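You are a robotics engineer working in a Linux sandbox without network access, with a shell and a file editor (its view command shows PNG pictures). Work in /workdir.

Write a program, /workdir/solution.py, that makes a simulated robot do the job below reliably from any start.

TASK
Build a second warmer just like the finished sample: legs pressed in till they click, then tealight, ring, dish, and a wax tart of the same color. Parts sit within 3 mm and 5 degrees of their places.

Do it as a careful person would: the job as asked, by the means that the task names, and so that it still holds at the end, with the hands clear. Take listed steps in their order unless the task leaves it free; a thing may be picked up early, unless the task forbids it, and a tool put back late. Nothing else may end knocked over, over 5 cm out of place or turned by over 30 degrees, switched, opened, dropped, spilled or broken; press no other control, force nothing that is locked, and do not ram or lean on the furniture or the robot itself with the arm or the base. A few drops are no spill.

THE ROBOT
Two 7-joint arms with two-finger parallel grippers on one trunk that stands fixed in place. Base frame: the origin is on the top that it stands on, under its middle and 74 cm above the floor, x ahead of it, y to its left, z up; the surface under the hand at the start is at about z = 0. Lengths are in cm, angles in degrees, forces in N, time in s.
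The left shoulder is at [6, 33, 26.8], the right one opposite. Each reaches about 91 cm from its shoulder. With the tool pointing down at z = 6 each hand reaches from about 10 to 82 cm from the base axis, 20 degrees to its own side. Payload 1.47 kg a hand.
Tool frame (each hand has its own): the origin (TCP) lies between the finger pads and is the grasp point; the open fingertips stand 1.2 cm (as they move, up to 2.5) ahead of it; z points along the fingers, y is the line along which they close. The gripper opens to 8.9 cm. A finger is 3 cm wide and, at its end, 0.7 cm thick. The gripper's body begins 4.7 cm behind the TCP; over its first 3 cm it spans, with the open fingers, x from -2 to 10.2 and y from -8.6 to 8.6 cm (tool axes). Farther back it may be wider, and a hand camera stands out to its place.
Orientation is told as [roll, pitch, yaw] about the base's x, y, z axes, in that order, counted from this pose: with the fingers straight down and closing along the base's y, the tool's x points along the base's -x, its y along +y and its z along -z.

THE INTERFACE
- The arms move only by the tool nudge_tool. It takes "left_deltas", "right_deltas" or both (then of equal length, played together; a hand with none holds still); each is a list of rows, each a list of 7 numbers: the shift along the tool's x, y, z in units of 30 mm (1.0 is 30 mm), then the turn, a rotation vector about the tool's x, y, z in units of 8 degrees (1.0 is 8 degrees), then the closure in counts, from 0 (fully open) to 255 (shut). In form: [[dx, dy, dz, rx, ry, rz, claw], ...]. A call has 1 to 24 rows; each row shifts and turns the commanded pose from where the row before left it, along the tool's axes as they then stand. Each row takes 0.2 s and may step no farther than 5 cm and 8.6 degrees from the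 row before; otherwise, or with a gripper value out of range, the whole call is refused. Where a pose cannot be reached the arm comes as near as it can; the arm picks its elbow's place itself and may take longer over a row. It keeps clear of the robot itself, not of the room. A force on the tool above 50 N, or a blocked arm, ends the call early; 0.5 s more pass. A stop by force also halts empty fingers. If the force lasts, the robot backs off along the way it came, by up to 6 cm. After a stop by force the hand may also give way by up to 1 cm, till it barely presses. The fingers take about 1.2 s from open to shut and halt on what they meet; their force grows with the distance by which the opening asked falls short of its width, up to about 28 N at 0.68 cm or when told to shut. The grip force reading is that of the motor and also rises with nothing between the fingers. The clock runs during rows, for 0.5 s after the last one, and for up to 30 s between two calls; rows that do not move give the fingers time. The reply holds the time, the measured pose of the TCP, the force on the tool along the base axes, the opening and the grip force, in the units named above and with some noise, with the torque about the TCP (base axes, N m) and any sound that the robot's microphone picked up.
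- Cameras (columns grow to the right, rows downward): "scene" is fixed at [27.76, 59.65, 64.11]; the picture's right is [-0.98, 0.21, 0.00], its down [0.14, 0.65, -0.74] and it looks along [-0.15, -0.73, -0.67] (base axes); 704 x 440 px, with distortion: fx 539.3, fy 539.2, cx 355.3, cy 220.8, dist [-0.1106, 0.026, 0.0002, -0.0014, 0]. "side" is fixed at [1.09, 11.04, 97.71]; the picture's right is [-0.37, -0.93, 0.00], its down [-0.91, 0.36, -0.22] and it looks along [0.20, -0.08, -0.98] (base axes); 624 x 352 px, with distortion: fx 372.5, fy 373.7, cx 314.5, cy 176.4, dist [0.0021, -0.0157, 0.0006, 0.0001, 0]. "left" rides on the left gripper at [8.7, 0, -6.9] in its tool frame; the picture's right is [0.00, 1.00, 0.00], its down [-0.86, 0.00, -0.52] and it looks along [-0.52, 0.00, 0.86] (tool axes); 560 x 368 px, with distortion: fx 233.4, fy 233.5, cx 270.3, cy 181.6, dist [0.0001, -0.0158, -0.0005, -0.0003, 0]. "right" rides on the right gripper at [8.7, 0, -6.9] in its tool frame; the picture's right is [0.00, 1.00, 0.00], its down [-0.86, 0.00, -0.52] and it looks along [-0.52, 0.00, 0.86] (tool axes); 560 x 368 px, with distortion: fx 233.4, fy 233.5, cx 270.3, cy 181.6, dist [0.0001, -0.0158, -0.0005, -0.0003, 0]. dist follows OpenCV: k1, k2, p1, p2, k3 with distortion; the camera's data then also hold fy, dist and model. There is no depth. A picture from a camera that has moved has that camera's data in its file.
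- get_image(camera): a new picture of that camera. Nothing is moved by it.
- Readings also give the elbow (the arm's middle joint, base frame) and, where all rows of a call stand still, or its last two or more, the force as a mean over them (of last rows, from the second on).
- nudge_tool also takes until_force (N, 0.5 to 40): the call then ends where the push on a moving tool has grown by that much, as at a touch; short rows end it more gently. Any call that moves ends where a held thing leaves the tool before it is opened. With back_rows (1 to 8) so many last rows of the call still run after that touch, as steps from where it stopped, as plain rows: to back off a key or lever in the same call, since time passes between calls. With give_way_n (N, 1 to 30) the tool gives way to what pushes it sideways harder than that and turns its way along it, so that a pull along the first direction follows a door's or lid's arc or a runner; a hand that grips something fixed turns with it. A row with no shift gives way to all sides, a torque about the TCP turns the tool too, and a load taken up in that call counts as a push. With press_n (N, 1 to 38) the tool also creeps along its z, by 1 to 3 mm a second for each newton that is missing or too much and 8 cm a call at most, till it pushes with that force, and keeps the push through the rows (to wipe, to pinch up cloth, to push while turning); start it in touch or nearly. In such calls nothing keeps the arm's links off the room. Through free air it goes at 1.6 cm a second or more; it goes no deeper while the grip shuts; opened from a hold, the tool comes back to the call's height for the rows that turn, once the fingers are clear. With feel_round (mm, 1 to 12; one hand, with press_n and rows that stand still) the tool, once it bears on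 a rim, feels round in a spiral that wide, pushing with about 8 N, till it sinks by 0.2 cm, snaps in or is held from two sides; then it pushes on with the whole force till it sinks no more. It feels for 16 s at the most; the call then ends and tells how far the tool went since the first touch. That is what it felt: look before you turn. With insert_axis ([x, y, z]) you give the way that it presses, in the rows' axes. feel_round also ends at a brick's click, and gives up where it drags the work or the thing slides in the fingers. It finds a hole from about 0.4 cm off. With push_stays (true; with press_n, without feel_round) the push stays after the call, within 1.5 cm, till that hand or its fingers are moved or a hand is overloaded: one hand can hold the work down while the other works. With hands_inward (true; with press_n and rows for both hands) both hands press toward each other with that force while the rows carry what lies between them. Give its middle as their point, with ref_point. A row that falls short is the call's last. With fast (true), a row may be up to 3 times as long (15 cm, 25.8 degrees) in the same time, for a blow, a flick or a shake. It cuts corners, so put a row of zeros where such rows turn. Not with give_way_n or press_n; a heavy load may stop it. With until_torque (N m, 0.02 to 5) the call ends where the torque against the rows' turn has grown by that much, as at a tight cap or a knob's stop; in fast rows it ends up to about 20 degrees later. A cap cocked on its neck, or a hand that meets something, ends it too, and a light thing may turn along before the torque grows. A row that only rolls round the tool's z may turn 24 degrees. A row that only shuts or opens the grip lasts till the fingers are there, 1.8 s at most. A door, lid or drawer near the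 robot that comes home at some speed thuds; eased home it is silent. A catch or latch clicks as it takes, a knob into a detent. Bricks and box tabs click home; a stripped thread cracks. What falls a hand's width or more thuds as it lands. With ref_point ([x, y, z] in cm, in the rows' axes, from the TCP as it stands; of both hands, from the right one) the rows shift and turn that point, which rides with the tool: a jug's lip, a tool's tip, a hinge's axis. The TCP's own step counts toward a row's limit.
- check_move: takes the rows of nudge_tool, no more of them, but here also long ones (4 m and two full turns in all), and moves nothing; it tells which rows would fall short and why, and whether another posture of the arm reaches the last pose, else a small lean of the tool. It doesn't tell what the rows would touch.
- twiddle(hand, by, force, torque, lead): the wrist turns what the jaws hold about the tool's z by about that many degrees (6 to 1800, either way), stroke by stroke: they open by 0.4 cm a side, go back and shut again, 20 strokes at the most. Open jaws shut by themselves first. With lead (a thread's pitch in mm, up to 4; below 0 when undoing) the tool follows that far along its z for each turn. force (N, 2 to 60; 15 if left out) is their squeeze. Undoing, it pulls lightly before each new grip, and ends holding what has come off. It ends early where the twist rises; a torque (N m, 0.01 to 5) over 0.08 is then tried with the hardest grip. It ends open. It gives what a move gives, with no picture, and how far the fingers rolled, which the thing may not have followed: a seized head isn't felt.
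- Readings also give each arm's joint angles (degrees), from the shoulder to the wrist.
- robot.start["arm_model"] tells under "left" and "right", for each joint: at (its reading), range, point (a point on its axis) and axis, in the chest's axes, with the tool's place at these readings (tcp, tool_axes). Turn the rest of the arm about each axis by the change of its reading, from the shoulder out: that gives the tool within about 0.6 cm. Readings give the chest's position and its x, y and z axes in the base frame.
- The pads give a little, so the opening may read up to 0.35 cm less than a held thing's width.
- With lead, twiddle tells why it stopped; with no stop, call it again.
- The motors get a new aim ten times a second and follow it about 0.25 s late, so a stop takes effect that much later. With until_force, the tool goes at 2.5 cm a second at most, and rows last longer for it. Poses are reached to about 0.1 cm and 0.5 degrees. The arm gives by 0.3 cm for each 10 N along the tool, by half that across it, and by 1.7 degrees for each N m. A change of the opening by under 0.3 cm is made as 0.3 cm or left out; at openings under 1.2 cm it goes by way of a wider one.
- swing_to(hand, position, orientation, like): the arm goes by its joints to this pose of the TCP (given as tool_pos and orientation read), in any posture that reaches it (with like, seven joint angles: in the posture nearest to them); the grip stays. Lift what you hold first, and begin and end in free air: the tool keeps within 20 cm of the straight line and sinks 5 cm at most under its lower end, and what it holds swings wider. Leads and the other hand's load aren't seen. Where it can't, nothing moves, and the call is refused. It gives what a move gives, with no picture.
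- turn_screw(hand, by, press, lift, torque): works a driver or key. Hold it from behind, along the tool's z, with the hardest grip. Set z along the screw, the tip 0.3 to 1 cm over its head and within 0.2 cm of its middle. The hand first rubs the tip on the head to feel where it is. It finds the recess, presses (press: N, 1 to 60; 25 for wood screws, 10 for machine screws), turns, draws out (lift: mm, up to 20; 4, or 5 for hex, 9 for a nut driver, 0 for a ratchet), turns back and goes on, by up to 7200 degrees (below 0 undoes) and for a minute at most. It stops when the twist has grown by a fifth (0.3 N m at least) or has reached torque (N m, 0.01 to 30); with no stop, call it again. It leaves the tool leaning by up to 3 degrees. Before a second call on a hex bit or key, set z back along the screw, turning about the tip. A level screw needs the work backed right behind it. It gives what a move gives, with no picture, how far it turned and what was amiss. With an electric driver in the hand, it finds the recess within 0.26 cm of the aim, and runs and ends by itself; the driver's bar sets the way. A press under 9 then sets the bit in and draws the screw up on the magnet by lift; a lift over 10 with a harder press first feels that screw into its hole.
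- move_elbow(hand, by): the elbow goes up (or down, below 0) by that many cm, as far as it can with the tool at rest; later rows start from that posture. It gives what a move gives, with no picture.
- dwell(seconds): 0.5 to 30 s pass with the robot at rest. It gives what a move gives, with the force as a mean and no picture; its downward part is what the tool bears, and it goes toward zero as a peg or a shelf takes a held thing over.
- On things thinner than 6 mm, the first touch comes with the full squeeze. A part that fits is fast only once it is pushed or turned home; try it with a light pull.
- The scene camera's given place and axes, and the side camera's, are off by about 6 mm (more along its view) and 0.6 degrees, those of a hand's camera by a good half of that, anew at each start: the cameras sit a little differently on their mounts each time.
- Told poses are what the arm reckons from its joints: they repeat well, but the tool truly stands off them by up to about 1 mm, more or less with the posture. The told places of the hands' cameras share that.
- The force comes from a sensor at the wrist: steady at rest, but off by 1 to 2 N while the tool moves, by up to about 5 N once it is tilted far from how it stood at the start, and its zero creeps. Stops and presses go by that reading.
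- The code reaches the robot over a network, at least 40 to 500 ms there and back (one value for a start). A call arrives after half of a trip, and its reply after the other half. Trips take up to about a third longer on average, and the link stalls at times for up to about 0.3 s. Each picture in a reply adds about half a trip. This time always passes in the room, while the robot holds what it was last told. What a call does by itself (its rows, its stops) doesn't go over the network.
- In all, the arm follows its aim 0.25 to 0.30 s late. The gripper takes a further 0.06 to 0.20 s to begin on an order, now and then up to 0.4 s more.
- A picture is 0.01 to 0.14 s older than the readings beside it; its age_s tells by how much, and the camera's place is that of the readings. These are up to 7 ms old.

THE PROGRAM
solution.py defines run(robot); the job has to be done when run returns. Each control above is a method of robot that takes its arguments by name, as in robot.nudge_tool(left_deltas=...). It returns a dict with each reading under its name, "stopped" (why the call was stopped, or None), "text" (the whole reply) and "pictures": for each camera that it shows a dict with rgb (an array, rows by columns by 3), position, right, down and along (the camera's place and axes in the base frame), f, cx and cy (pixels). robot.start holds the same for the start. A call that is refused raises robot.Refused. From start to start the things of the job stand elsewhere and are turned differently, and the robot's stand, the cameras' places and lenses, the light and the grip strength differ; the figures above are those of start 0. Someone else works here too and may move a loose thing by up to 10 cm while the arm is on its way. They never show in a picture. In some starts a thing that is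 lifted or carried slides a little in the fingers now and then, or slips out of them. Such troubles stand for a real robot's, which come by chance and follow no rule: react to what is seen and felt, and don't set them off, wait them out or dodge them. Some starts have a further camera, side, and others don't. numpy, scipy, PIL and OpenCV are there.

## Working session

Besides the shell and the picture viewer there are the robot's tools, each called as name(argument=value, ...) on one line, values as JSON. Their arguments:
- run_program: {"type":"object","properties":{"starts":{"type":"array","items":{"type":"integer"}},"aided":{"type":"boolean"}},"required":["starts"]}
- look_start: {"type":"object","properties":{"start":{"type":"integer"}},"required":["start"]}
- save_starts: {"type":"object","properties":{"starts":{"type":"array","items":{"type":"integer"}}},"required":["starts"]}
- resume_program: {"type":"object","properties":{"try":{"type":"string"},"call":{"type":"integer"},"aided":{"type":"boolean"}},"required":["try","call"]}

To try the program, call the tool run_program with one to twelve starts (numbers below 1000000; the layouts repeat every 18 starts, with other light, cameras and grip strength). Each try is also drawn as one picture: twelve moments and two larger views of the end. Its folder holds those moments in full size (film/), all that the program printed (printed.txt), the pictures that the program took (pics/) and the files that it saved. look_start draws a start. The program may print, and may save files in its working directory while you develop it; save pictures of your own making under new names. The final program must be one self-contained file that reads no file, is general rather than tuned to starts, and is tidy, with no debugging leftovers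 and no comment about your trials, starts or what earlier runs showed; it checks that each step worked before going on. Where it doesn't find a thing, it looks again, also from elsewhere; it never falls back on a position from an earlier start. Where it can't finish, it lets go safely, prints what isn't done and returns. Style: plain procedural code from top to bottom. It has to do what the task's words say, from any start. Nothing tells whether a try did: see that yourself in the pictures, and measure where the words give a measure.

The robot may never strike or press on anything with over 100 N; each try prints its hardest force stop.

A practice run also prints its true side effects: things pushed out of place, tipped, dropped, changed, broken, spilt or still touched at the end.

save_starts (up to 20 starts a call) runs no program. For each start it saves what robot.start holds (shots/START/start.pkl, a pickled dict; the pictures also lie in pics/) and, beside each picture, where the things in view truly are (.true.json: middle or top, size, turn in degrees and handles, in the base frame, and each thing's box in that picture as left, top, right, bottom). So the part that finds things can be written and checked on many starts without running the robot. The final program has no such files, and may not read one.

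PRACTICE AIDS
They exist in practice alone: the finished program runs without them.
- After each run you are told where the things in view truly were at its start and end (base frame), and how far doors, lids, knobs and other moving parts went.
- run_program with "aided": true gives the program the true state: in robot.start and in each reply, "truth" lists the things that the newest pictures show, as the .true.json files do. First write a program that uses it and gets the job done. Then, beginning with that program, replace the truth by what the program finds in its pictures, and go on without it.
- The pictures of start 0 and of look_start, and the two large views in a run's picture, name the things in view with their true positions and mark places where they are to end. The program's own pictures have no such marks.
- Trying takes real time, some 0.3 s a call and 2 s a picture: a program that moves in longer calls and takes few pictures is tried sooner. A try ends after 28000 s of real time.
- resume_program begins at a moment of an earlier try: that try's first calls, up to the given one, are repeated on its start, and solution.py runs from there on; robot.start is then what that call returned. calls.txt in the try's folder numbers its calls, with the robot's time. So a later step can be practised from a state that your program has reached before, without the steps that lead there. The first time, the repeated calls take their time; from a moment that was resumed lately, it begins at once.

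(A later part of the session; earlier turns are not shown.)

```bash
cd /workdir && cat dev/p3_plan.py
```

```text
# ---------------------------------------------------------------- keeping clear

def hand_boxes(width):
    """The hand as boxes in the tool frame: their middles and half sizes."""
    half, tip = width / 2, tip_length(width)
    spans = [(-1.6, 1.6, half, half + 0.8, tip - 1.3, tip), (-1.6, 1.6, half, half + 1.9, tip - 4.6, tip - 1.3),
             (-1.4, 1.4, half, half / 2 + 5.3, -4.7, tip - 4), (-2, 2.9, 0, 5.4, -8, -4.7), (-5.6, 5.5, 0, 5.4, -28, -8),
             (7.4, 11.3, 0, 1.5, -9.5, -6.3), (3, 9, 0, 1.2, -12, -8.5)]
    spans = np.reshape(spans, (-1, 3, 2))
    middles, halves = spans.mean(2), np.diff(spans)[..., 0] / 2
    return np.vstack([middles, middles * [1, -1, 1]]), np.vstack([halves, halves])


def hand_corners(pose, width):
    middles, halves = hand_boxes(width)
    return place(pose, (middles[:, None] + halves[:, None] * (np.indices((2, 2, 2)).reshape(3, -1).T * 2 - 1)).reshape(-1, 3))


def obstacles(without=None):
    """The tall things that are known, as balls (x, y, z, radius), but for those at one position."""
    def balls(position, levels, size):
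        return [(*(position + point), size) for level in levels for point in circle(*level)[::3 if level[0] else 60]]

    things = [(leg, balls(leg * [1, 1, 0], [(0, height) for height in (4, 5.5, 7, 8.5, 9.8)], 0.8)) for leg in now.standing]
    things.append((now.sample, balls(now.sample, [(7.5, 3), (4.6, 6), (3.6, 9), (3.6, 11.5), (3.6, 14.2), (1.5, 14.2)], 1.3)))
    levels = [(4.6, 1.5), (2, 1.5)] + [(3.6, 10), (1.5, 10.5)] * ("ring" in now.placed)
    built = balls(now.base[0], levels, 1.0)
    for hole in now.filled:
        built += balls(place(now.base, HOLES[hole]), [(0, height) for height in (4, 5.5, 7, 8.5, 10.2)], 0.8)
    things.append((now.base[0], built))
    kept = [ball for position, group in things if without is None or gap(position, without) > 2 for ball in group]
    return np.vstack([POLE, np.reshape(kept, (-1, 4))])


def clearance(pose, width, balls):
    middles, halves = hand_boxes(width)
    outside = np.abs(place(inverse(pose), balls[:, :3])[:, None] - middles) - halves
    return (np.linalg.norm(np.maximum(outside, 0), axis=-1).min(1) - balls[:, 3]).min()


def bulk_distance(points):
    cells = (points[:, :2] - np.array(WORK_AREA)[:, 0]) / CELL
    return ndimage.map_coordinates(now.bulk, cells.T, order=0, mode="nearest")


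def hazard(hand, pose, width, balls):
    """The cost of a pose, from its strain and from how near the hand comes to other things."""
    cost = strain(hand, pose)
    if cost == np.inf:
        return cost
    corners, room = hand_corners(pose, width), clearance(pose, width, balls)
    if room < 0.4 or corners[:, 2].min() < 0.05:
        return np.inf
    bulk_room = np.maximum(bulk_distance(corners), corners[:, 2] - BULK_HEIGHT).min()
    for other, failed in now.failures:
        if other == hand and np.linalg.norm(failed[0] - pose[0]) < 5:
            cost += 3 * (np.trace(failed[1].T @ pose[1]) > 2.6)
    return cost + 0.6 * max(0, 2.5 - room) + np.clip(3 - bulk_room, 0, 8)


# ---------------------------------------------------------------- travelling

def route(hand, start, goal):
    """Poses that lead up, across in front of the robot and over everything, and down to the goal."""
    near = now.reading[hand + "_joint angles"][6] + 180 if start is now.aim[hand] else 180
    winds = wrist_wind(hand, start, near), wrist_wind(hand, goal)
    if gap(start[0], goal[0]) < 2 and np.linalg.norm(spin_between(start[1], goal[1])) < 0.15:
        return [goal]
    yaws = tool_yaw(start[1]), tool_yaw(goal[1])
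    bearings = [bearing(pose[0] - 24.7 * pose[1][:, 2] - SHOULDER[hand]) for pose in (start, goal)]
    sweep = bearings[1] - bearings[0] + SIDE[hand] * (winds[1] - winds[0])
    leans = turn("z", -yaws[0]) @ start[1], turn("z", -yaws[1]) @ goal[1]
    count = int(np.clip(max(gap(start[0], goal[0]) / 15, abs(sweep) / 70), 0, 4)) + 1
    shares = np.linspace(0, 1, count + 1)
    positions = start[0] + shares[:, None] * (goal[0] - start[0])
    for position in positions[1:-1]:
        if abs(position[1]) < 52:
            position[0] = max(position[0], 27.0 if abs(position[1]) > 10 else 19.0)

    def pose_at(share):
        position = np.array([np.interp(share, shares, column) for column in positions.T])
        return position, turn("z", yaws[0] + share * sweep) @ leans[0] @ spin(share * spin_between(*leans))

    balls = obstacles()[len(POLE):] if now.base else None
    heights = [max(safe_height(hand, pose_at(np.clip(share + step / count, 0, 1)), balls)
                   for step in np.linspace(-1, 1, 9)) for share in shares]
    return [raised(pose_at(share), max(height - position[2], 0))
            for share, height, position in zip(shares, heights, positions)] + [goal]


def safe_height(hand, pose, balls):
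    """How high the TCP has to be here for the hand and its load to pass over things."""
    if balls is None:
        return 34.0
    points = hand_corners(pose, opening(hand))
    loaded = now.load and now.load.hand == hand
    if loaded:
        part = PARTS[now.load.kind]
        points = np.vstack([points, place(chain(pose, now.load.pose), cylinder(part.radius, 0, part.height)[::10])])
    near = np.linalg.norm(points[:, None, :2] - balls[:, :2], axis=-1) < balls[:, 3] + 5
    tops = np.maximum((near * (balls[:, 2] + balls[:, 3])).max(1), BULK_HEIGHT * (bulk_distance(points) < 3))
    return pose[0][2] + (np.maximum(tops, 3.0 if loaded else 11.0) + 2.0 - points[:, 2]).max()


def in_reach(hand, stops):
    """Ask the robot whether the hand could visit these poses one after the other."""
    make_room(hand)
    poses, start = [], now.aim[hand]
    for stop in stops:
        poses += route(hand, start, stop) if gap(start[0], stop[0]) > 9 or start is now.aim[hand] else [stop]
        start = stop
    try:
        answer = now.robot.check_move(**{hand + "_deltas": rows_through(hand, poses, 200.0, 170.0)})
    except now.robot.Refused:
        return False
    vnote("check", hand, stops[0][0], tool_yaw(stops[0][1]), [round(p[0][2]) for p in poses], answer["text"][:260])  # dev
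    return "fall short" not in answer["text"]


def travel(hand, goal):
    """Go to the goal by the route; its last stretch begins from where the hand truly is."""
    poses, arrived = route(hand, now.aim[hand], goal), False
    for stage in (poses[:-1], poses[-1:]):
        if stage:
            arrived = move(hand, stage)
            check_load()
            if now.reading["stopped"]:
                give_up(hand, goal, f"the {hand} arm was stopped")
    if not arrived and not move(hand, [goal]):
        give_up(hand, goal, f"the {hand} arm fell short of its goal")


def park(hand):
    if hand not in now.parked:
        side = SIDE[hand]
        travel(hand, (np.array([20.0, 62.0 * side, 32.0]), tool_axes(230 * side)))
        now.reading = now.robot.move_elbow(hand=hand, by=20)
        now.aim[hand] = measured(hand)
        now.parked.add(hand)


def make_room(hand):
    park("left" if hand == "right" else "right")


def effort(hand, pose):
    """A small cost for getting to a pose, so that near ones and the hand at work come first."""
    wind = wrist_wind(hand, pose)
    if hand in now.parked:
        return 2.5 + abs(wind - 180) / 300
    return abs(wind - wrist_wind(hand, now.aim[hand])) / 400 + abs(wind - 180) / 300


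def look_at(target, distance, hands=HANDS, wind=None):
    """Take a picture of the target from about this distance, by wish at a given turn of the wrist."""
    balls, views = obstacles(), []
    blocking = obstacles(without=target)
    for hand, yaw, lean, farther in product(hands, range(0, 360, 15), (0, 15, 30, -15), (0, 6, 14)):
        axes = tool_axes(yaw, lean)
        pose = target - axes @ (CAMERA_AT + CAMERA_ALONG * (distance + farther)), axes
        cost = hazard(hand, pose, FULL_OPENING, balls)
        if cost < np.inf and clearance(pose, FULL_OPENING, balls) > 1.5:
            sight = np.linspace(target, place(pose, CAMERA_AT), 15)[2:]
            free = (np.linalg.norm(sight[:, None] - blocking[:, :3], axis=-1) - blocking[:, 3]).min()
            cost += abs(lean) / 15 + farther / 5 + max(0, 3 - free)
            views.append((cost + (effort(hand, pose) if wind is None else abs(wrist_wind(hand, pose) - wind) / 30), hand, pose))
    for _, hand, pose in shortlist(views):
        if in_reach(hand, [pose]):
            travel(hand, pose)
            return look(hand)
    raise Setback("no view of the place could be reached")


def shortlist(choices, count=25):
    """The cheapest of each hand's choices (cost, hand, ...), spread out, the better hand's first."""
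    choices = sorted((choice for choice in choices if choice[0] < np.inf), key=lambda choice: choice[0])
    listed = []
    for hand in dict.fromkeys(choice[1] for choice in choices):
        own = [choice for choice in choices if choice[1] == hand]
        listed += (own[:8] + own[8::3])[:count]
    return listed
```

```bash
cd /workdir && cat dev/p4_job.py | head -330
```

```text
# ---------------------------------------------------------------- finding the things

def survey():
    """Look over the whole table with both hands, each time from other places, and note where things seem to be."""
    shift = (0, 1, -1)[now.surveys % 3]
    now.surveys += 1
    now.overview = []
    for hand in HANDS:
        make_room(hand)
        for x, y, yaw in SURVEY_VIEWS:
            travel(hand, (np.array([x + 3 * shift, (y - 4 * shift) * SIDE[hand], 38.0]), tool_axes((yaw + 12 * shift) * SIDE[hand], 25)))
            now.overview.append(look(hand))
    samples = [position for _, position in spot("sample", now.overview) if not now.filled or gap(position, now.base[0]) > 9]
    if not samples:
        raise Setback("the sample was not found")
    now.sample = samples[0]
    now.wax = wax_color(now.overview, now.sample + 15 * UP) if now.wax is None else now.wax
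    if now.wax is None:
        raise Setback("the color of the sample's tart could not be told")
    found = {name: [(score, position) for score, position in spot(name, now.overview) if is_loose(position, name)]
             for name in LOOKS}
    if not found["base"] and not now.base:
        raise Setback("the base was not found")
    now.standing = [position for score, position in found["leg"] if score > 0.3]
    found["leg"] = sorted(found["leg"] + found["fallen leg"], key=lambda entry: -entry[0])
    now.sightings = {name: [position for _, position in found[name][:4]] for name in LOOKS}
    now.base = now.base or (now.sightings["base"][0], np.eye(3))
    now.bulk = map_bulky_things(now.overview, [now.sample, now.base[0], *now.sightings["base"][:1]])
    note("survey", now.sample, now.wax, "standing", len(now.standing), *[f"{k} {found[k][0][0]:.2f} {found[k][0][1][:2].round()}" for k in found if found[k] and k != "sample"])  # dev


def is_loose(position, name):
    """Whether a thing seen here is on its own, rather than a part of the sample, the robot or the work."""
    in_work = name != "base" and now.filled and gap(position, now.base[0]) < 5
    return gap(position, now.sample) > 6.5 and gap(position, POLE[0]) > 6.5 and not in_work


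def moved_edges(edges, offset):
    return [edge._replace(at=tuple(np.add(edge.at, offset))) for edge in edges]


def work_edges():
    """The edges of the warmer as far as it is built, from the bottom up."""
    gone = [HOLES[hole] for hole in now.filled]
    edges = [edge for edge in EDGES["base"] if edge.at not in gone]
    if "tealight" in now.placed:
        edges = edges[:2] + moved_edges(EDGES["tealight"], PARTS["tealight"].seat * UP)
    for hole in gone:
        edges += moved_edges(EDGES["leg"], hole + PARTS["leg"].seat * UP)
    if "ring" in now.placed:
        edges += [Edge(((4.5, 9.6), (4.5, 10.4)), "blue", 1, FAR, solid=True), Edge(((4.5, 10.4),), "light", 1, NEAR)]
    if "dish" in now.placed:
        edges += moved_edges(EDGES["dish"], PARTS["dish"].seat * UP)
    return edges


def measure_work(picture):
    """Measure the warmer near where it stood before, and tell whether it was there."""
    quality, pose = fit(work_edges(), [picture], [(now.base[0] * [1, 1, 0], now.base[1])], (0.5, 0.5, 0.1, 0, 0, 3))
    note("work", quality, pose[0], bearing(pose[1][:, 0]) % 120, truth="base")  # dev
    now.lost = quality < 0.5
    now.base = now.base if now.lost else pose
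    return not now.lost


def find_work():
    """Find the base, with all that is on it, wherever it stands now."""
    hands = [hand for hand in HANDS if not now.load or hand != now.load.hand]
    for attempt in range(4):
        for position in [now.base[0]] + now.sightings["base"][:2] * (attempt > 1):
            picture = look_at(position + 3 * UP, 26 + 4 * attempt, hands, (None, 90, None, 270)[attempt])
            if measure_work(picture):
                return
            guesses = [guess for _, guess in spot("base", [picture], position, 14) if is_loose(guess, "base")][:2]
            for guess in guesses:
                quality, pose = fit_any_turn(work_edges(), [picture], [(guess, np.eye(3))], (1, 1, 0.3, 0, 0, 10))
                note("find work", quality, pose[0], bearing(pose[1][:, 0]) % 120, truth="base")  # dev
                if quality > 0.55:
                    now.base, now.lost = pose, False
                    return
        if attempt:
            survey()
    raise Setback("the base was not found")


def calibrate(hand):
    """Learn how the camera truly sits on the hand, from the base seen at four turns of the wrist."""
    pictures = [look_at(now.base[0] + 2.4 * UP, distance, [hand], wind)
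                for wind, distance in ((50, 17), (135, 24), (225, 17), (310, 24))]
    flat = now.base[0] * [1, 1, 0], now.base[1]
    quality, pose = refine(EDGES["base"], pictures, flat, (1, 1, 0, 0, 0, 10), 22, calibrate=True)
    note("calibrate", hand, quality, now.mount[hand], pose[0], truth="base")  # dev
    if quality < 0.75:
        now.mount[hand], now.lost = np.zeros(6), True
        raise Setback("the views of the base do not agree")
    now.base = pose
    now.calibrated.add(hand)


def get_ready():
    if not now.base:
        survey()
    if now.lost:
        find_work()
    for hand in HANDS[::-1]:
        if hand not in now.calibrated:
            calibrate(hand)


def is_upright(pose):
    return pose[1][2, 2] > 0.8


def leeway(kind, pose):
    """How freely a loose part's pose may be fitted: most parts stand flat on the table."""
    if kind == "ring" or pose[0][2] > 1.5 or not is_upright(pose):
        return 0.5, 0.5, 0.2, 2, 2, 3
    return 0.5, 0.5, 0, 0, 0, 0


def recognize(kind, picture, near):
    """The pose of a loose part in the picture, within reach of a position, or None."""
    spots = [(score - gap(position, near) / 40, position) for score, position in spot(kind, [picture], near, 13)
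             if is_loose(position, kind)]
    for _, position in sorted(spots, key=lambda entry: -entry[0])[:3]:
        if kind == "ring":
            guesses = [(position + height * UP, np.eye(3)) for height in (0, 1)]
            guesses += [(position + 0.6 * UP, spin(0.15 * heading(way))) for way in range(0, 360, 45)]
            quality, pose = fit_any_turn(EDGES[kind], [picture], guesses, (1, 1, 0.6, 5, 5, 10))
        else:
            guess = position + (1.3 if kind == "leg" else 0) * UP, np.eye(3)
            quality, pose = fit(EDGES[kind], [picture], [guess], (1, 1, 0, 0, 0, 0))
        note("recognize", kind, quality, pose[0], truth=kind)  # dev
        if quality > (0.65 if kind == "leg" else 0.5):
            return pose
    return None


def recognize_fallen_leg(picture, near):
    """The pose of a leg that lies near this position, as told by this picture and one from the other side."""
    for position in [leg * [1, 1, 0] for leg in now.standing] + [place(now.base, HOLES[hole]) for hole in now.filled]:
        cover(picture, cylinder(0.9, 2, 11) + position)
    cover(picture, cylinder(4.5, 5, 14) + now.sample)
    guesses = brass_bars(picture, near)
    quality, pose = fit(EDGES["leg"], [picture], guesses, (1, 1, 0.8, 6, 6, 6)) if guesses else (0, None)
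    note("fallen", quality, pose and place(pose, 4.6 * UP), pose and pose[1][:, 2])  # dev
    if quality < 0.4:
        return None
    other_side = (wrist_wind(picture.hand, picture.tool) + 180) % 360
    second = look_at(place(pose, 4.6 * UP), 20, [picture.hand], other_side)
    quality, pose = fit(EDGES["leg"], [picture, second], [pose], (1, 1, 1.5, 15, 15, 6), 20)
    note("fallen two views", quality, place(pose, 4.6 * UP), pose[1][:, 2])  # dev
    return lying(pose[0], pose[1][:, 2]) if quality > 0.58 else None


def find_part(kind):
    """Look at a loose part from near; where it is gone, look again from farther, then everywhere."""
    for attempt in range(3):
        if attempt:
            survey()
        for position, distance in product(now.sightings[kind][:1 + attempt], (22, 34)):
            picture = look_at(position + PARTS[kind].height / 2 * UP, distance)
            pose = recognize(kind, picture, position)
            if kind == "leg" and not pose:
                pose = recognize_fallen_leg(picture, position)
            elif kind == "leg" and all(gap(leg, pose[0]) > 1.8 for leg in now.standing) and not attempt:
                break  # The block has been moved, and the other legs with it.
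            if pose:
                now.sightings[kind] = [pose[0]] + [other for other in now.sightings[kind] if gap(other, pose[0]) > 2.5]
                return pose, picture
    raise Setback(f"the {kind} was not found")


# ---------------------------------------------------------------- choosing grips

def held_pose(kind, lean, side=1, twist=0):
    """Where an upright part is to sit in the tool frame.  Its x axis points to the camera's side;
    the ring is held by its wall, on either side and at a twist from midway between two holes."""
    part, axes = PARTS[kind], tool_axes(180, lean)
    tips = max(part.height - part.depth, 0.12 + 1.6 * abs(np.sin(np.radians(lean)))) * UP
    if kind == "ring":
        tips[1] = 3.25 * side
    elif kind == "leg":
        tips[0] = 1.5 * np.sin(np.radians(lean))
    else:
        tips[0] = 0.6 * np.sign(lean) if lean else 0.45 * (kind != "tart")
    held = inverse((tips - tip_length(part.width) * axes[:, 2], axes))
    return chain(held, (0 * UP, turn("z", 30 * side + twist))) if kind == "ring" else held


def grips(kind, pose):
    """The ways to take a part that is at this pose, as (cost, held pose, tool poses)."""
    if not is_upright(pose):
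        for cost, lean in ((0, -35), (0.5, -45), (1, -55), (0, -90), (1, -75), (1, -105)):
            tool = chain(pose, inverse(held_pose(kind, lean)))
            floor = min(pose[0][2], place(pose, PARTS[kind].height * UP)[2], 0.7) - 0.7
            tool = raised(tool, max(0, 0.12 + max(floor, 0) - hand_corners(tool, PARTS[kind].width)[:, 2].min()))
            yield cost, chain(inverse(tool), pose), [tool]
        return
    if kind == "ring":
        holds = [(abs(twist) / 40, held_pose(kind, 0, side, twist)) for side in (1, -1) for twist in (0, -30, 30)]
    else:
        holds = [(abs(lean) / 8, held_pose(kind, lean)) for lean in (0, 15, -15, 30, -30, 42)]
    for cost, held in holds:
        angles = range(0, 360, 120 if kind == "ring" else 15)
        yield cost, held, [chain((pose[0], pose[1] @ turn("z", angle)), inverse(held)) for angle in angles]


def lean_of(held):
    return float(np.degrees(np.arccos(np.clip(-held[1][2, 2], -1, 1))))


def seats(kind, held):
    """The ways to put a part that is held like this in its place, as (cost, hole, turn on the base)."""
    if lean_of(held) > {"leg": 60, "dish": 20}.get(kind, 8):
        return []
    if kind == "leg":
        return [(0, hole, angle) for hole in range(3) if hole not in now.filled for angle in range(0, 360, 15)]
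    if kind == "tart":
        return [(0, None, angle) for angle in range(0, 360, 15)]
    return [(0, None, angle) for angle in (0, 120, 240)] + [(2, None, angle) for angle in (60, 180, 300)] * (kind == "dish")


def seat_pose(kind, hole=None, angle=0):
    offset = PARTS[kind].seat * UP + (0 if hole is None else HOLES[hole])
    return chain(now.base, (offset, turn("z", angle)))


def backed(pose, distance):
    return pose[0] - distance * pose[1][:, 2], pose[1]


def seat_choices(hand, kind, held):
    """The seats that this hand might reach, as (cost, hand, hole, turn, tool pose)."""
    part, choices = PARTS[kind], []
    balls = obstacles(None if kind == "leg" else now.base[0])
    for cost, hole, angle in seats(kind, held):
        tool = chain(seat_pose(kind, hole, angle), inverse(held))
        cost += hazard(hand, tool, part.width + 1.5, balls) + strain(hand, raised(tool, part.hover))
        choices.append((cost + abs(wrist_wind(hand, tool) - 180) / 200, hand, hole, angle, tool))
    return choices


def spare_places(hand, kind, held):
    """Bare places where this hand could set the part down for a better grip, like seat_choices."""
    balls, choices = obstacles(), []
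    takers = [other for other in HANDS if shortlist(seat_choices(other, kind, held_pose(kind, 0)))] or HANDS
    rest = lying(np.array([-4.6, 0, 0.7]), heading(0)) if kind == "leg" else (0 * UP, np.eye(3))
    room = np.vstack([circle(radius, 0.5)[::3] for radius in np.arange(1, max(PARTS[kind].radius, -rest[0][0]) + 4)])
    for x, y in product(range(22, 52, 4), range(-44, 45, 4)):
        position = np.array([x, y, 0.0])
        distance = gap(position, now.base[0])
        if distance < 13:
            continue
        crowding = 30 * clutter(now.overview, room + position).mean()
        for angle in range(0, 360, 45) if crowding < 3 else ():
            pose = chain((position, turn("z", angle)), rest)
            again = chain(pose, inverse(held_pose(kind, -35))) if kind == "leg" else (position + 4 * UP, tool_axes(180))
            tool = chain(pose, inverse(held))
            cost = crowding + distance / 30 + min(strain(other, again) for other in takers)
            cost += hazard(hand, raised(tool, 0.1), PARTS[kind].gape, balls) + abs(wrist_wind(hand, tool) - 180) / 200
            choices.append((cost, hand, None, angle, tool))
    return choices


def crowding_at(tool, kind, picture):
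    """The cost of what lies on the table where the open fingertips would be."""
    gape = PARTS[kind].gape
    tips = place(tool, [(x, side * (gape / 2 + y), tip_length(gape))
                        for x in np.linspace(-1.9, 1.9, 7) for y in (0, 0.5, 1.1) for side in (-1, 1)])
    low = tips[tips[:, 2] < (1.15 if kind == "ring" else 2.7)] * [1, 1, 0] + 0.9 * UP
    if not len(low):
        return 0.0
    return (24 * clutter([picture] + now.overview, low) + 3 * clutter([picture], low)).sum() / len(tips)


def choose_grip(kind, pose, picture):
    """The best grip that is in reach: one that also leads to the seat, else one to set it down from."""
    gape, balls, choices = PARTS[kind].gape, obstacles(without=pose[0] if is_upright(pose) else None), []
    for (cost, held, tools), hand in product(grips(kind, pose), HANDS):
        onward = min([choice[0] for choice in seat_choices(hand, kind, held)] + [np.inf])
        if kind != "leg" or not is_upright(pose):
            onward = min(onward, 7 - cost / 2)
        for tool in tools if onward < np.inf else ():
            risk = hazard(hand, tool, gape, balls) + hazard(hand, backed(tool, 7.5), gape, balls) / 2
            if risk < np.inf:
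                choices.append((cost + onward + risk + crowding_at(tool, kind, picture) + effort(hand, tool), hand, held, tool))
    for _, hand, held, tool in shortlist(choices, 40):
        if in_reach(hand, [backed(tool, 7.5), tool, raised(tool, 4)]):
            note("grip", kind, hand, "cost", _, "yaw", tool_yaw(tool[1]), "lean", lean_of((0, tool[1])), "crowd", crowding_at(tool, kind, picture))  # dev
            return hand, held, tool
    raise Setback(f"no hand can reach the {kind}")


# ---------------------------------------------------------------- handling the parts

def lower(hand, goal, force, slow):
    """Go to the goal, the last part slowly, but stop at a touch.  Gives the way that is left."""
    way = now.aim[hand][0] - goal[0]
    length = np.linalg.norm(way)
    if length < slow + 0.1 or move(hand, [(goal[0] + way * slow / length, goal[1])], 0.6, until_force=force + 1):
        move(hand, [goal], 0.1, until_force=force)
    return float(np.linalg.norm(measured(hand)[0] - goal[0]))


def give_up(hand, tool, text):
    """Note a pose as one that did not work, so that the next try goes another way."""
    now.failures.append((hand, tool))
    raise Setback(text)


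def grasp(kind, hand, held, tool):
    """Take the part, after a last look at it, and lift it clear."""
    part, pose = PARTS[kind], chain(tool, held)
    set_opening(hand, part.gape)
    travel(hand, backed(tool, max(7.5, part.hover * (pose[0][2] > 1.5))))
    quality, seen = fit(EDGES[kind], [look(hand)], [pose], leeway(kind, pose))
    note("pregrasp", kind, quality, seen[0], truth=kind)  # dev
    if quality < 0.45:
        give_up(hand, tool, f"the {kind} is no longer where it was")
    pose = seen if kind == "ring" else (seen[0], pose[1])
    tool = chain(pose, inverse(held))
    move(hand, [backed(tool, 4.5 if kind == "leg" else 2.5)], 2.0, until_force=6)
    if now.reading["stopped"] or lower(hand, tool, 4, 0.6) > 0.3:
        give_up(hand, tool, f"the fingers did not get round the {kind}")
    set_opening(hand, 0)
    if abs(opening(hand) - part.width) > 0.35:
        give_up(hand, tool, f"the fingers did not close on the {kind}")
```

```bash
cd /workdir && cat dev/p4_job.py | tail -n +331; cat dev/p9_dev.py; cat dev/ed.py dev/lab.py dev/lg.sh dev/end.py dev/build.py
```

```text
    now.load = SimpleNamespace(kind=kind, hand=hand, pose=chain(inverse(measured(hand)), pose), source=pose, awkward=False)
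    now.standing = [leg for leg in now.standing if kind != "leg" or gap(leg, pose[0]) > 2]
    now.sightings[kind] = [other for other in now.sightings[kind] if gap(other, pose[0]) > 2.5]
    move(hand, [raised(now.aim[hand], 3.0)], 1.5)
    check_load()


def check_load():
    """Where the load is gone from the fingers, note where to look for it."""
    load = now.load
    if load and opening(load.hand) < PARTS[load.kind].width - 0.6:
        now.load, below = None, measured(load.hand)[0] * [1, 1, 0]
        now.sightings[load.kind].insert(0, below)
        if load.kind == "leg" and is_upright(load.source) and gap(below, load.source[0]) < 3:
            now.standing.append(load.source[0])
        raise Setback(f"the {load.kind} slipped out of the fingers")


def carry_to(choices):
    """Carry the load to just over the best of these places that is in reach."""
    hover = PARTS[now.load.kind].hover
    for _, hand, hole, angle, tool in shortlist(choices):
        if in_reach(hand, [raised(tool, hover), tool]):
            travel(hand, raised(tool, hover))
            return hole, angle, tool
    return None


def line_up(hole, angle):
    """Bring the load exactly over its seat, and give the tool's pose for the seated part."""
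    hand, kind = now.load.hand, now.load.kind
    for _ in range(3):
        picture = look(hand)
        tool = chain(seat_pose(kind, hole, angle), inverse(now.load.pose))
        if not measure_work(picture):
            give_up(hand, tool, "the warmer is no longer where it was")
        tool = chain(seat_pose(kind, hole, angle), inverse(now.load.pose))
        off = gap(tool[0], picture.tool[0]) + 5 * np.linalg.norm(spin_between(tool[1], picture.tool[1]))
        move(hand, [raised(tool, PARTS[kind].hover)])
        check_load()
        if off < 0.6:
            return tool
    give_up(hand, tool, f"the {kind} could not be lined up")


def let_go(hand, wider):
    """Open the fingers a little, and draw the hand up and away."""
    now.load = None
    set_opening(hand, min(opening(hand) + wider, FULL_OPENING))
    move(hand, [backed(now.aim[hand], 1.5)], 0.5)
    move(hand, [raised(backed(now.aim[hand], 3.5), 4.0)])


def feel_in(tool):
    """Lower the load until it rests in its seat; where it meets a rim first, try a little to each side."""
    hand, kind = now.load.hand, now.load.kind
    for radius, way in [(0, 0)] + list(product((0.13, 0.26), (0, 180, 90, 270))):
        goal = tool[0] + radius * heading(tool_yaw(tool[1]) + way), tool[1]
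        move(hand, [raised(goal, 1.6)], 0.6, until_force=4)
        left = lower(hand, raised(goal, -0.6), 3, 2.2) - 0.6
        note("feel", kind, radius, way, "left", left, bool(now.reading["stopped"]), "off", (measured(hand)[0] - goal[0])[:2])  # dev
        check_load()
        if not now.reading["stopped"] or left > 2:
            break
        if left < 0.42 or now.clicked:
            return
        move(hand, [raised(now.aim[hand], 0.8)], 0.4)
    move(hand, [raised(now.aim[hand], PARTS[kind].hover)], 2.0)
    now.load.awkward = kind == "tealight"
    give_up(hand, tool, f"the {kind} did not go into its seat")


def press(hand, deepest):
    """Press straight down until there is a click, then ease off.  The arm bends aside under the
    load, so each step steers it back."""
    start, at_rest = measured(hand), np.array(now.reading[hand + "_ft_force"])
    shift, twist = np.zeros(3), np.zeros(3)
    for _ in range(25):
        (position, axes), force = measured(hand), now.reading[hand + "_ft_force"] - at_rest
        if now.clicked or force[2] > 42 or start[0][2] - position[2] > deepest:
            break
        step = np.r_[(start[0] - position + 0.015 * force)[:2], -0.17]
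        swing = 0.7 * spin_between(axes, start[1])
        nudge(hand, step, swing)
        shift, twist = shift + step, twist + swing
    note("press", _, position - start[0], "F", force, now.clicked)  # dev
    nudge(hand, (measured(hand)[0] - start[0]) * UP - shift, -twist)


def press_on_shoulder(hole):
    """Take a leg that stands in its hole by its pin, and press it home with the fingertips."""
    held = (LEG_SHOULDER + 0.45 + tip_length(0.6)) * UP, tool_axes(180)
    choices = []
    for hand, angle in product(HANDS, range(0, 360, 15)):
        tool = chain(seat_pose("leg", hole, angle), inverse(held))
        choices.append((hazard(hand, tool, 3.2, obstacles(without=tool[0])) + effort(hand, tool), hand, angle, tool))
    for _, hand, angle, tool in shortlist(choices):
        if in_reach(hand, [raised(tool, 4.0), raised(tool, -1.5)]):
            set_opening(hand, 3.2)
            travel(hand, raised(tool, 4.0))
            measure_work(look(hand))
            lower(hand, chain(seat_pose("leg", hole, angle), inverse(held)), 3, 1.0)
            set_opening(hand, 0)
            has_pin = opening(hand) > 0.25
            note("pin", opening(hand))  # dev
            if has_pin:
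                press(hand, 1.0)
            let_go(hand, 2.6)
            if not has_pin:
                now.filled.remove(hole)
                now.sightings["leg"].insert(0, now.base[0])
                raise Setback("the leg did not stay in its hole")
            return


def press_leg_in(hole, tool):
    hand = now.load.hand
    feel_in(tool)
    press(hand, 0.45)
    now.filled.append(hole)
    let_go(hand, 2.0)


def set_on_seat(tool):
    """Lower the load onto its seat and let go.  The fingers do not fit into the dish, so the tart is
    let go just over where they meet it."""
    hand, kind = now.load.hand, now.load.kind
    short = max(0, DISH_STOP + tip_length(opening(hand)) - tool[0][2]) * (kind == "tart")
    move(hand, [raised(tool, max(12.0 - PARTS[kind].seat, 3.5))], 2.0)
    check_load()
    feel_in(raised(tool, short))
    move(hand, [raised(now.aim[hand], 0.35 if short else 0.05)], 0.2)
    let_go(hand, 0.7)


def set_down():
    """Put the load on a bare place of the table."""
    hand, kind = now.load.hand, now.load.kind
    choice = carry_to(spare_places(hand, kind, now.load.pose))
    if not choice:
        raise Setback(f"there is no place to set the {kind} down")
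    pose = chain(choice[2], now.load.pose)
    look(hand)
    tool = chain(pose, inverse(now.load.pose))
    left = lower(hand, raised(tool, -0.2), 3, 1.5)
    note("set down", kind, "left", left, pose[0])  # dev
    check_load()
    if left > 0.7:
        give_up(hand, tool, f"something lies where the {kind} was to be set down")
    now.sightings[kind].insert(0, place(pose, PARTS[kind].height / 2 * UP) * [1, 1, 0])
    let_go(hand, 1.2)


def inspect(kind):
    """Look at a part on the warmer: gives how well it was seen, its pose, and whether it sits right."""
    picture = look_at(seat_pose(kind)[0] + PARTS[kind].height * UP, 22)
    now.placed.append(kind)
    measure_work(picture)
    now.placed.pop()
    seat = seat_pose(kind)
    quality, pose = fit(EDGES[kind], [picture], [seat], (0.3, 0.3, 0.1, 5, 5, 3 * (kind == "ring")))
    tilt = np.degrees(np.arccos(min(pose[1][2, 2], 1)))
    note("seated", kind, quality, pose[0] - seat[0], tilt, pose[0], truth=kind)  # dev
    return quality, pose, quality > 0.45 and gap(pose[0], seat[0]) < 0.3 and pose[0][2] < seat[0][2] + 0.35 and tilt < 5


def install_leg(count):
    """Go on until this many legs have clicked home."""
    if len(now.filled) < count:
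        hole, _, tool = fetch("leg")
        press_leg_in(hole, tool)
    if not now.clicked:
        press_on_shoulder(now.filled[-1])
    if not now.clicked:
        raise Setback("the leg did not click")


def fetch(kind):
    """Bring a part over its seat, by way of the table where one grip will not do."""
    for _ in range(4):
        if now.lost:
            find_work()
        if not now.load:
            grasp(kind, *choose_grip(kind, *find_part(kind)))
        now.clicked = False
        choice = not now.load.awkward and carry_to(seat_choices(now.load.hand, kind, now.load.pose))
        if choice:
            return choice[0], choice[1], line_up(*choice[:2])
        set_down()
    raise Setback(f"the {kind} could not be brought to the warmer")


def install(kind):
    """Put a part on its seat; where it does not sit right then, take it up again."""
    _, angle, tool = fetch(kind)
    hand, held = now.load.hand, now.load.pose
    set_on_seat(tool)
    for _ in range(2):
        quality, pose, sits = inspect(kind)
        if sits:
            now.placed.append(kind)
            return
        now.failures.append((hand, measured(hand)))
    if quality > 0.45:
        grasp(kind, hand, held, chain((pose[0], seat_pose(kind, None, angle)[1]), inverse(held)))
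    else:
        now.sightings[kind].insert(0, now.base[0])
    raise Setback(f"the {kind} did not sit right")


def recover():
    """Come to a state from which the next try can begin."""
    for hand in set(HANDS) - now.parked:
        now.aim[hand] = measured(hand)
        if not now.load or now.load.hand != hand:
            set_opening(hand, max(opening(hand) + 0.8, 3.2))
        if now.aim[hand][0][2] < 20:
            move(hand, [raised(now.aim[hand], 5.0)], 1.5)


def persist(step, *arguments):
    """Do a step, trying again after each setback, and tell whether it was done."""
    for _ in range(8):
        try:
            check_load()
            step(*arguments)
            return True
        except Setback as setback:
            print(f"Setback: {setback}.")
            recover()
    return False


def tidy_up():
    if now.load:
        set_down()
    for hand in HANDS:
        park(hand)


def run(robot):
    vars(now).update(robot=robot, reading=robot.start, claw=dict.fromkeys(HANDS, 0), parked=set(), calibrated=set(),
                     mount=dict.fromkeys(HANDS, np.zeros(6)), base=None, lost=True, wax=None, surveys=0, failures=[],
                     filled=[], placed=[], load=None, clicked=False)
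    now.aim = {hand: measured(hand) for hand in HANDS}
    for hand in HANDS:
        move(hand, [raised(now.aim[hand], max(0, 36 - now.aim[hand][0][2]))])
    steps = [("finding the parts", get_ready)] + [(f"leg {count}", install_leg, count) for count in (1, 2, 3)]
    steps += [(kind, install, kind) for kind in ("tealight", "ring", "dish", "tart")]
    while steps and persist(*steps[0][1:]):
        steps.pop(0)
    persist(tidy_up)
    print("Not done: " + ", ".join(step[0] for step in steps) + "." if steps else "The warmer is built.")


import pickle, time, traceback
_shots=[]; _truth=[None]
_NAME={'base':'warmer base','ring':'warmer ring','dish':'warmer dish','tealight':'tall tealight','tart':'pink wax tart','leg':'brass leg'}
def note(*a,truth=None):
    def f(x):
        if isinstance(x,(float,np.floating)): return f'{x:.2f}'
        if isinstance(x,np.ndarray): return '['+' '.join(f'{v:.2f}' for v in x.ravel())+']'
        return str(x)
    extra=''
    if truth and _truth[0]:
        ref=[x for x in a if isinstance(x,np.ndarray) and x.shape==(3,)][-1]
        ts=[t for t in _truth[0] if t['name']==_NAME[truth]]
        if ts:
            t=min(ts,key=lambda t:gap(t['centre'],ref)); foot=np.array(t['centre'])-[0,0,t['size'][2]/2]
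            extra=f" | err {f(ref-foot)} tilt {t['tilt']} yaw {(t['yaw']+90)%120:.0f}"
    with open('log.txt','a') as o: print(f"{now.reading['t']:.0f} #{len(_shots)-1}",*map(f,a),extra,file=o)
def take_picture(hand):
    r=now.robot.get_image(camera=hand); d=dict(r['pictures'][hand]); d['rgb']=np.array(d['rgb'])
    d.update(hand=hand,tool=measured(hand),opening=opening(hand),truth=r.get('truth'),mount=now.mount[hand].copy(),t=now.reading['t'],base=now.base,filled=list(now.filled),placed=list(now.placed),load=now.load and (now.load.kind,now.load.pose),wax=getattr(now,'wax',None))
    _shots.append(d); _truth[0]=r.get('truth')
    return develop(hand,d,d['tool'],d['opening'])
_run=run; _print=print
def print(*a,**k):
    if 'file' not in k: note('PRINT',*a)
    _print(*a,**k)
def run(robot):
    try: _run(robot)
    finally:
        with open('data.pkl','wb') as o: pickle.dump(_shots,o)
        note('cpu',time.process_time())
_play=play; _calls=[0]
def play(hand,rows,**o):
    r=_play(hand,rows,**o)
    with open('moves.txt','a') as f: _print(f"{r['t']:.1f}",hand,len(rows),o,r[hand+'_tool_pos'],r[hand+'_orientation'],'F',r[hand+'_ft_force'],'w',r[hand+'_gripper_width'],r.get('heard') or '',r['stopped'] or '',file=f)
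    return r
def vnote(*a):
    with open('moves.txt','a') as f: _print(f"{now.reading['t']:.1f}",*[np.round(x,1) if isinstance(x,(float,np.ndarray)) else x for x in a],file=f)
P0,P1,P2,P3,P4,P9=[f'/workdir/dev/{n}.py' for n in ('p0_head','p1_motion','p2_see','p3_plan','p4_job','p9_dev')]
def sub(p,a,b,n=1):
    s=open(p).read(); assert a in s,(p,a); open(p,'w').write(s.replace(a,b) if n==0 else s.replace(a,b,n))
def redef(p,name,new):
    "replace one top-level function"
    import re
    s=open(p).read(); m=re.search(r'^def '+name+r'\(.*?(?=^\S|\Z)',s,re.S|re.M) 
    a=s.index('def '+name+'('); rest=s[a:]; m=re.search(r'\n\n\n(?=\S)',rest); b=a+m.start()+1 if m else len(s)
    open(p,'w').write(s[:a]+(new.strip('\n')+'\n' if new.strip() else '')+(s[b:] if new.strip() else s[b+2:]))
import sys,os; sys.path.insert(0,'/workdir/dev')
from ds import *
exec(compile(''.join(open(f'/workdir/dev/{n}.py').read() for n in ('p0_head','p1_motion','p2_see','p3_plan','p4_job') if os.path.exists(f'/workdir/dev/{n}.py')),'sol','exec'))
np.set_printoptions(precision=2,suppress=True,linewidth=170)
NAME={'base':'warmer base','ring':'warmer ring','dish':'warmer dish','tealight':'tall tealight','tart':'pink wax tart','sample':'sample warmer'}
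def reset():
    now.mount={}; now.failures=[]; now.load=None
    for h in HANDS: now.mount[h]=np.zeros(6)
    now.wax=np.array([-0.03,0.38])
def dv(d):
    p=develop(d['hand'],d,d['tool'],d['opening']); p.rgb=d['rgb']; p.raw=d; return p
def tpose(t):
    return np.array([*t['centre'][:2],t['centre'][2]-t['size'][2]/2]),turn('z',t['yaw']+90)
def overlay(p,edges,pose,n=400,pad=1.3):
    runs=visible_marks(p,edges,pose)
    if not runs: return np.zeros((n,n,3),np.uint8)
    px=np.vstack([r.pixels for r in runs]); c=(px.min(0)+px.max(0))/2; r=(px.max(0)-px.min(0)).max()/2*pad+3; k=n/2/r
    M=np.array([[1/k,0,c[0]-r],[0,1/k,c[1]-r]]); im=cv2.warpAffine(p.rgb[...,::-1].copy(),M,(n,n),flags=cv2.INTER_CUBIC|cv2.WARP_INVERSE_MAP)
    for run in runs:
        trace(run,np.zeros(2),2)
        for q,f,t in zip(run.pixels,run.found,run.trust):
            cv2.circle(im,tuple(np.round((q-c+r)*k*4).astype(int)),5,(0,255,0),-1,cv2.LINE_AA,2)
            if t>0.3: cv2.circle(im,tuple(np.round((f-c+r)*k*4).astype(int)),4,(0,0,255),-1,cv2.LINE_AA,2)
    return im
reset()
import pickle
def shots(run): return pickle.load(open(f'/workdir/runs/{run}/data.pkl','rb'))
def state(d):
    now.mount[d['hand']]=d['mount']; now.base=d['base']; now.filled=d['filled']; now.placed=d['placed']
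    if d['wax'] is not None: now.wax=d['wax']
    return dv(d)
def grey(a): return cv2.cvtColor(np.uint8(np.clip(a,0,1)*255),cv2.COLOR_GRAY2BGR)
def note(*a,truth=None): pass
def world(run,i,first=0):
    "state of the program at picture i, with the survey that begins at picture `first`"
    D=shots(run); now.overview=[state(d) for d in D[first:first+8]]
    now.sample=spot('sample',now.overview)[0][1]; now.base=D[i]['base']; now.filled=D[first]['filled']
    now.standing=[p for s,p in spot('leg',now.overview) if s>0.3 and is_loose(p,'leg')]
    now.bulk=map_bulky_things(now.overview,[now.sample,now.base[0]])
    for d in D[:i+1]: now.mount[d['hand']]=d['mount']
    p=state(D[i]); now.parked=set(HANDS)-{p.hand}; now.aim={p.hand:p.tool}; now.calibrated=set(HANDS); return p
#!/bin/bash
# lg.sh run [before] : log lines round each setback
sed 's/ tilt 0 yaw.*//; s/  | err/ err/' /workdir/runs/$1/log.txt | cut -c1-${W:-190} | grep -B${2:-3} -A${3:-0} "Setback"
"summary of runs from their logs"
import sys,glob,re,pickle,numpy as np
for path in sorted(glob.glob(f'/workdir/runs/{sys.argv[1]}_start*'),key=lambda p:int(p.split('start')[1])):
    L=open(path+'/log.txt').read().splitlines()
    feel={}
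    for l in L:
        w=l.split()
        if w[2]=='feel': feel[w[3]]=feel.get(w[3],0)+1
    grips=[f"{w[3][:3]}{w[4][0].upper()}{float(w[6]):.0f}" for w in map(str.split,L) if w[2]=='grip']
    seat=[f"{w[3][:3]} q{w[4]} {np.hypot(float(w[5][1:]),float(w[6])):.2f}/{float(w[8]):.0f}" for w in map(str.split,L) if w[2]=='seated']
    press=[f"{float(w[9].strip(']')):.0f}{'' if w[10]=='True' else '!'}" for w in ([x for x in l.replace('F [','F ').split()][:0]+[*l.split()[:7],*l.split()[8:]] for l in L if l.split()[2]=='press')]
    print(path.split('_')[-1],'surveys',sum(l.split()[2]=='survey' for l in L),'feel',*[f'{k[:3]}{v}' for k,v in feel.items()],'| N',*press,'|',*grips,'|',', '.join(seat))
import sys,re
parts=['p0_head','p1_motion','p2_see','p3_plan','p4_job']
s=''.join(open(f'/workdir/dev/{n}.py').read() for n in parts)
if 'final' in sys.argv: s=''.join(l for l in s.splitlines(True) if not l.rstrip().endswith('# dev'))
else: s+=open('/workdir/dev/p9_dev.py').read()
compile(s,'solution.py','exec'); open('/workdir/solution.py','w').write(s); print(len(s.splitlines()),'lines')
```

```bash
cd /workdir && ls runs | tail -20; ls runs/019_start3; for s in 3 8; do echo == $s; W=150 dev/lg.sh 019_start$s 2 | head -40; done
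```

```text
014_start8
014_start9
015_start0
015_start1
016_start1
016_start2
017_start0
017_start2
018_start0
018_start3
018_start4
018_start5
018_start6
018_start7
019_start10
019_start11
019_start12
019_start3
019_start8
019_start9
calls.txt
data.pkl
film
film.png
log.txt
moves.txt
pics
printed.txt
solution.py
== 3
160 #20 grip leg right cost 0.04 yaw -135.00 lean 0.00 crowd 0.00 
164 #21 pregrasp leg 0.94 [36.11 5.59 1.30] err [0.01 -0.01 0.00]
176 #21 PRINT Setback: the leg slipped out of the fingers. 
--
262 #34 grip leg left cost 0.03 yaw -210.00 lean 0.00 crowd 0.00 
267 #35 pregrasp leg 0.84 [37.44 15.70 1.30] err [-0.06 0.20 0.00]
279 #35 PRINT Setback: the leg slipped out of the fingers. 
--
302 #39 grip leg left cost 9.49 yaw -154.41 lean 2.72 crowd 1.89 
306 #40 pregrasp leg 0.76 [22.84 -0.32 1.01] err [4.14 2.08 4.91] tilt 92 yaw 81
314 #40 PRINT Setback: the leg slipped out of the fingers. 
--
464 #56 load leg 0.66 [0.08 0.00 -0.11] in tool [5.18 -0.07 2.26] [29.34 8.73 4.07] err [3.14 -3.07 4.37] tilt 89 yaw 15
469 #56 set down leg left 0.11 [29.25 8.75 0.70] 
473 #56 PRINT Setback: the leg could not be brought to the warmer. 
--
612 #72 load leg 0.62 [0.06 0.04 0.01] in tool [5.19 -0.08 2.00] [29.31 8.78 4.17] err [3.21 -3.12 4.57] tilt 89 yaw 15
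617 #72 set down leg left 0.30 [29.25 8.75 0.70] 
621 #72 PRINT Setback: the leg could not be brought to the warmer. 
--
760 #88 load leg 0.60 [0.05 0.04 -0.02] in tool [5.22 -0.09 1.97] [29.26 8.82 4.10] err [3.16 -3.08 4.60] tilt 90 yaw 15
766 #88 set down leg left 0.22 [29.25 8.75 0.70] 
770 #88 PRINT Setback: the leg could not be brought to the warmer. 
--
908 #104 load leg 0.61 [0.10 0.02 -0.12] in tool [5.22 -0.06 2.05] [29.39 8.74 4.09] err [3.19 -3.06 4.49] tilt 90 yaw 15
914 #104 set down leg left 0.13 [29.25 8.75 0.70] 
917 #104 PRINT Setback: the leg could not be brought to the warmer. 
--
1056 #120 load leg 0.60 [0.10 0.03 0.04] in tool [5.24 -0.09 2.00] [29.31 8.78 4.22] err [3.21 -3.02 4.52] tilt 90 yaw 15
1062 #120 set down leg left 0.20 [29.25 8.75 0.70] 
1066 #120 PRINT Setback: the leg could not be brought to the warmer. 
== 8
195 #23 grip leg right cost 0.64 yaw -120.00 lean 0.00 crowd 0.00 
200 #24 pregrasp leg 0.94 [44.55 15.72 1.30] err [0.05 0.02 0.00]
212 #24 PRINT Setback: the leg slipped out of the fingers. 
--
467 #62 fallen 0.73 [8.00 1.87 0.36] [-0.74 0.68 -0.01] 
475 #63 fallen two views 0.40 [8.97 0.96 1.39] [-0.74 0.67 0.02] 
475 #63 PRINT Setback: the leg was not found. 
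--
752 #102 fallen 0.84 [9.39 0.39 0.17] [0.75 -0.66 0.01] 
759 #103 fallen two views 0.36 [9.03 0.64 0.76] [0.74 -0.63 0.23] 
759 #103 PRINT Setback: the leg was not found. 
--
1022 #140 fallen 0 None None 
1026 #141 fallen 0 None None 
1026 #141 PRINT Setback: the leg was not found. 
--
1285 #178 fallen 0.47 [12.85 -1.15 0.19] [0.16 -0.99 0.00] 
1291 #179 fallen two views 0.29 [12.69 -0.17 0.46] [0.18 -0.95 0.27] 
1291 #179 PRINT Setback: the leg was not found. 
--
1557 #217 fallen 0.83 [8.76 0.88 0.34] [-0.76 0.65 -0.01] 
1564 #218 fallen two views 0.48 [8.61 1.00 0.06] [-0.76 0.66 0.01] 
1564 #218 PRINT Setback: the leg was not found. 
--
1809 #254 fallen 0.81 [8.78 1.09 0.18] [0.74 -0.67 0.01] 
1816 #255 fallen two views 0.37 [9.22 0.67 0.44] [0.73 -0.68 -0.05] 
1816 #255 PRINT Setback: the leg was not found. 
--
2072 #292 fallen 0.44 [12.37 1.72 1.06] [-0.15 0.99 -0.01] 
2078 #293 fallen two views 0.42 [12.56 0.73 0.47] [-0.12 0.89 -0.43] 
2078 #293 PRINT Setback: the leg was not found. 
```

View /workdir/start0/pics/000_side.png

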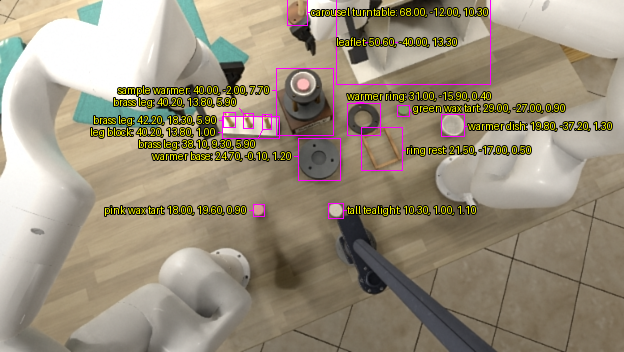

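```bash
cd /workdir && for r in runs/01[5-9]_start*; do echo "$r: $(grep -h 'slipped' $r/log.txt | awk '{print $1":"$6}' | tr '\n' ' ') | moved: $(grep -h 'no longer' $r/log.txt | awk '{print $1":"$6}' | tr '\n' ' ')"; done; sed -n '/^30[0-9]\./,/^31[5-9]\./p' runs/019_start3/moves.txt | cut -c1-200 | head -20; cat runs/019_start3/calls.txt | sed -n 100,104p | cut -c1-200
```

```text
runs/015_start0:  | moved: 
runs/015_start1:  | moved: 
runs/016_start1:  | moved: 
runs/016_start2:  | moved: 
runs/017_start0:  | moved: 
runs/017_start2:  | moved: 
runs/018_start0:  | moved: 
runs/018_start3: 296:ring  | moved: 
runs/018_start4:  | moved: 
runs/018_start5: 195:leg  | moved: 324:leg 
runs/018_start6: 155:leg 230:leg  | moved: 
runs/018_start7:  | moved: 
runs/019_start10:  | moved: 
runs/019_start11:  | moved: 
runs/019_start12:  | moved: 
runs/019_start3: 176:leg 279:leg 314:leg  | moved: 
runs/019_start8: 212:leg  | moved: 
runs/019_start9: 142:leg  | moved: 
300.9 left 22 {} [20.36, -1.86, 15.32] [0.1, 0.1, -164.6] F [-0.1, 0.0, 0.6] w 3.2  
301.7 left 1 {} [20.32, -1.83, 10.89] [0.0, 0.0, -164.8] F [0.1, -0.3, 0.5] w 3.2  
301.7 check left [17.8 -2.8 10.2] -154.4 [16, 16, 10, 3, 7] every row is in reach
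303.0 left 1 {} [20.32, -1.82, 10.87] [0.0, 0.0, -164.8] F [0.1, -0.1, 0.8] w 3.2  
304.5 left 4 {} [17.77, -2.72, 15.58] [0.1, 2.5, -154.2] F [0.2, -0.1, 0.4] w 3.2  
305.6 left 2 {} [17.82, -2.79, 10.13] [-0.2, 2.9, -154.4] F [-0.1, 0.0, 0.2] w 3.2  
307.6 left 2 {'until_force': 6} [17.9, -2.69, 7.22] [-0.1, 2.9, -154.4] F [0.1, 0.4, 0.4] w 3.2  
309.8 left 7 {'until_force': 5} [18.1, -2.6, 3.2] [-0.1, 2.9, -154.4] F [0.1, 0.3, 0.5] w 3.2  
311.7 left 6 {'until_force': 4} [18.13, -2.57, 2.68] [0.1, 2.6, -154.5] F [0.4, 0.3, 0.4] w 3.2  
313.1 left 1 {} [18.14, -2.56, 2.67] [0.1, 2.6, -154.5] F [0.4, 0.3, 0.4] w 1.16  
314.5 left 3 {} [18.13, -2.54, 5.68] [0.1, 2.6, -154.5] F [0.4, 0.2, 0.4] w 0.0  stopped in row 3 (left hand): the held thing left the tool; the commanded pose is now the measured one
315.9 left 1 {} [18.13, -2.55, 5.69] [0.1, 2.6, -154.5] F [0.4, 0.2, 0.5] w 3.2  
100 153.4 s nudge_tool
101 154.7 s nudge_tool
102 155.9 s nudge_tool
103 157.0 s nudge_tool
104 157.4 s check_move
```

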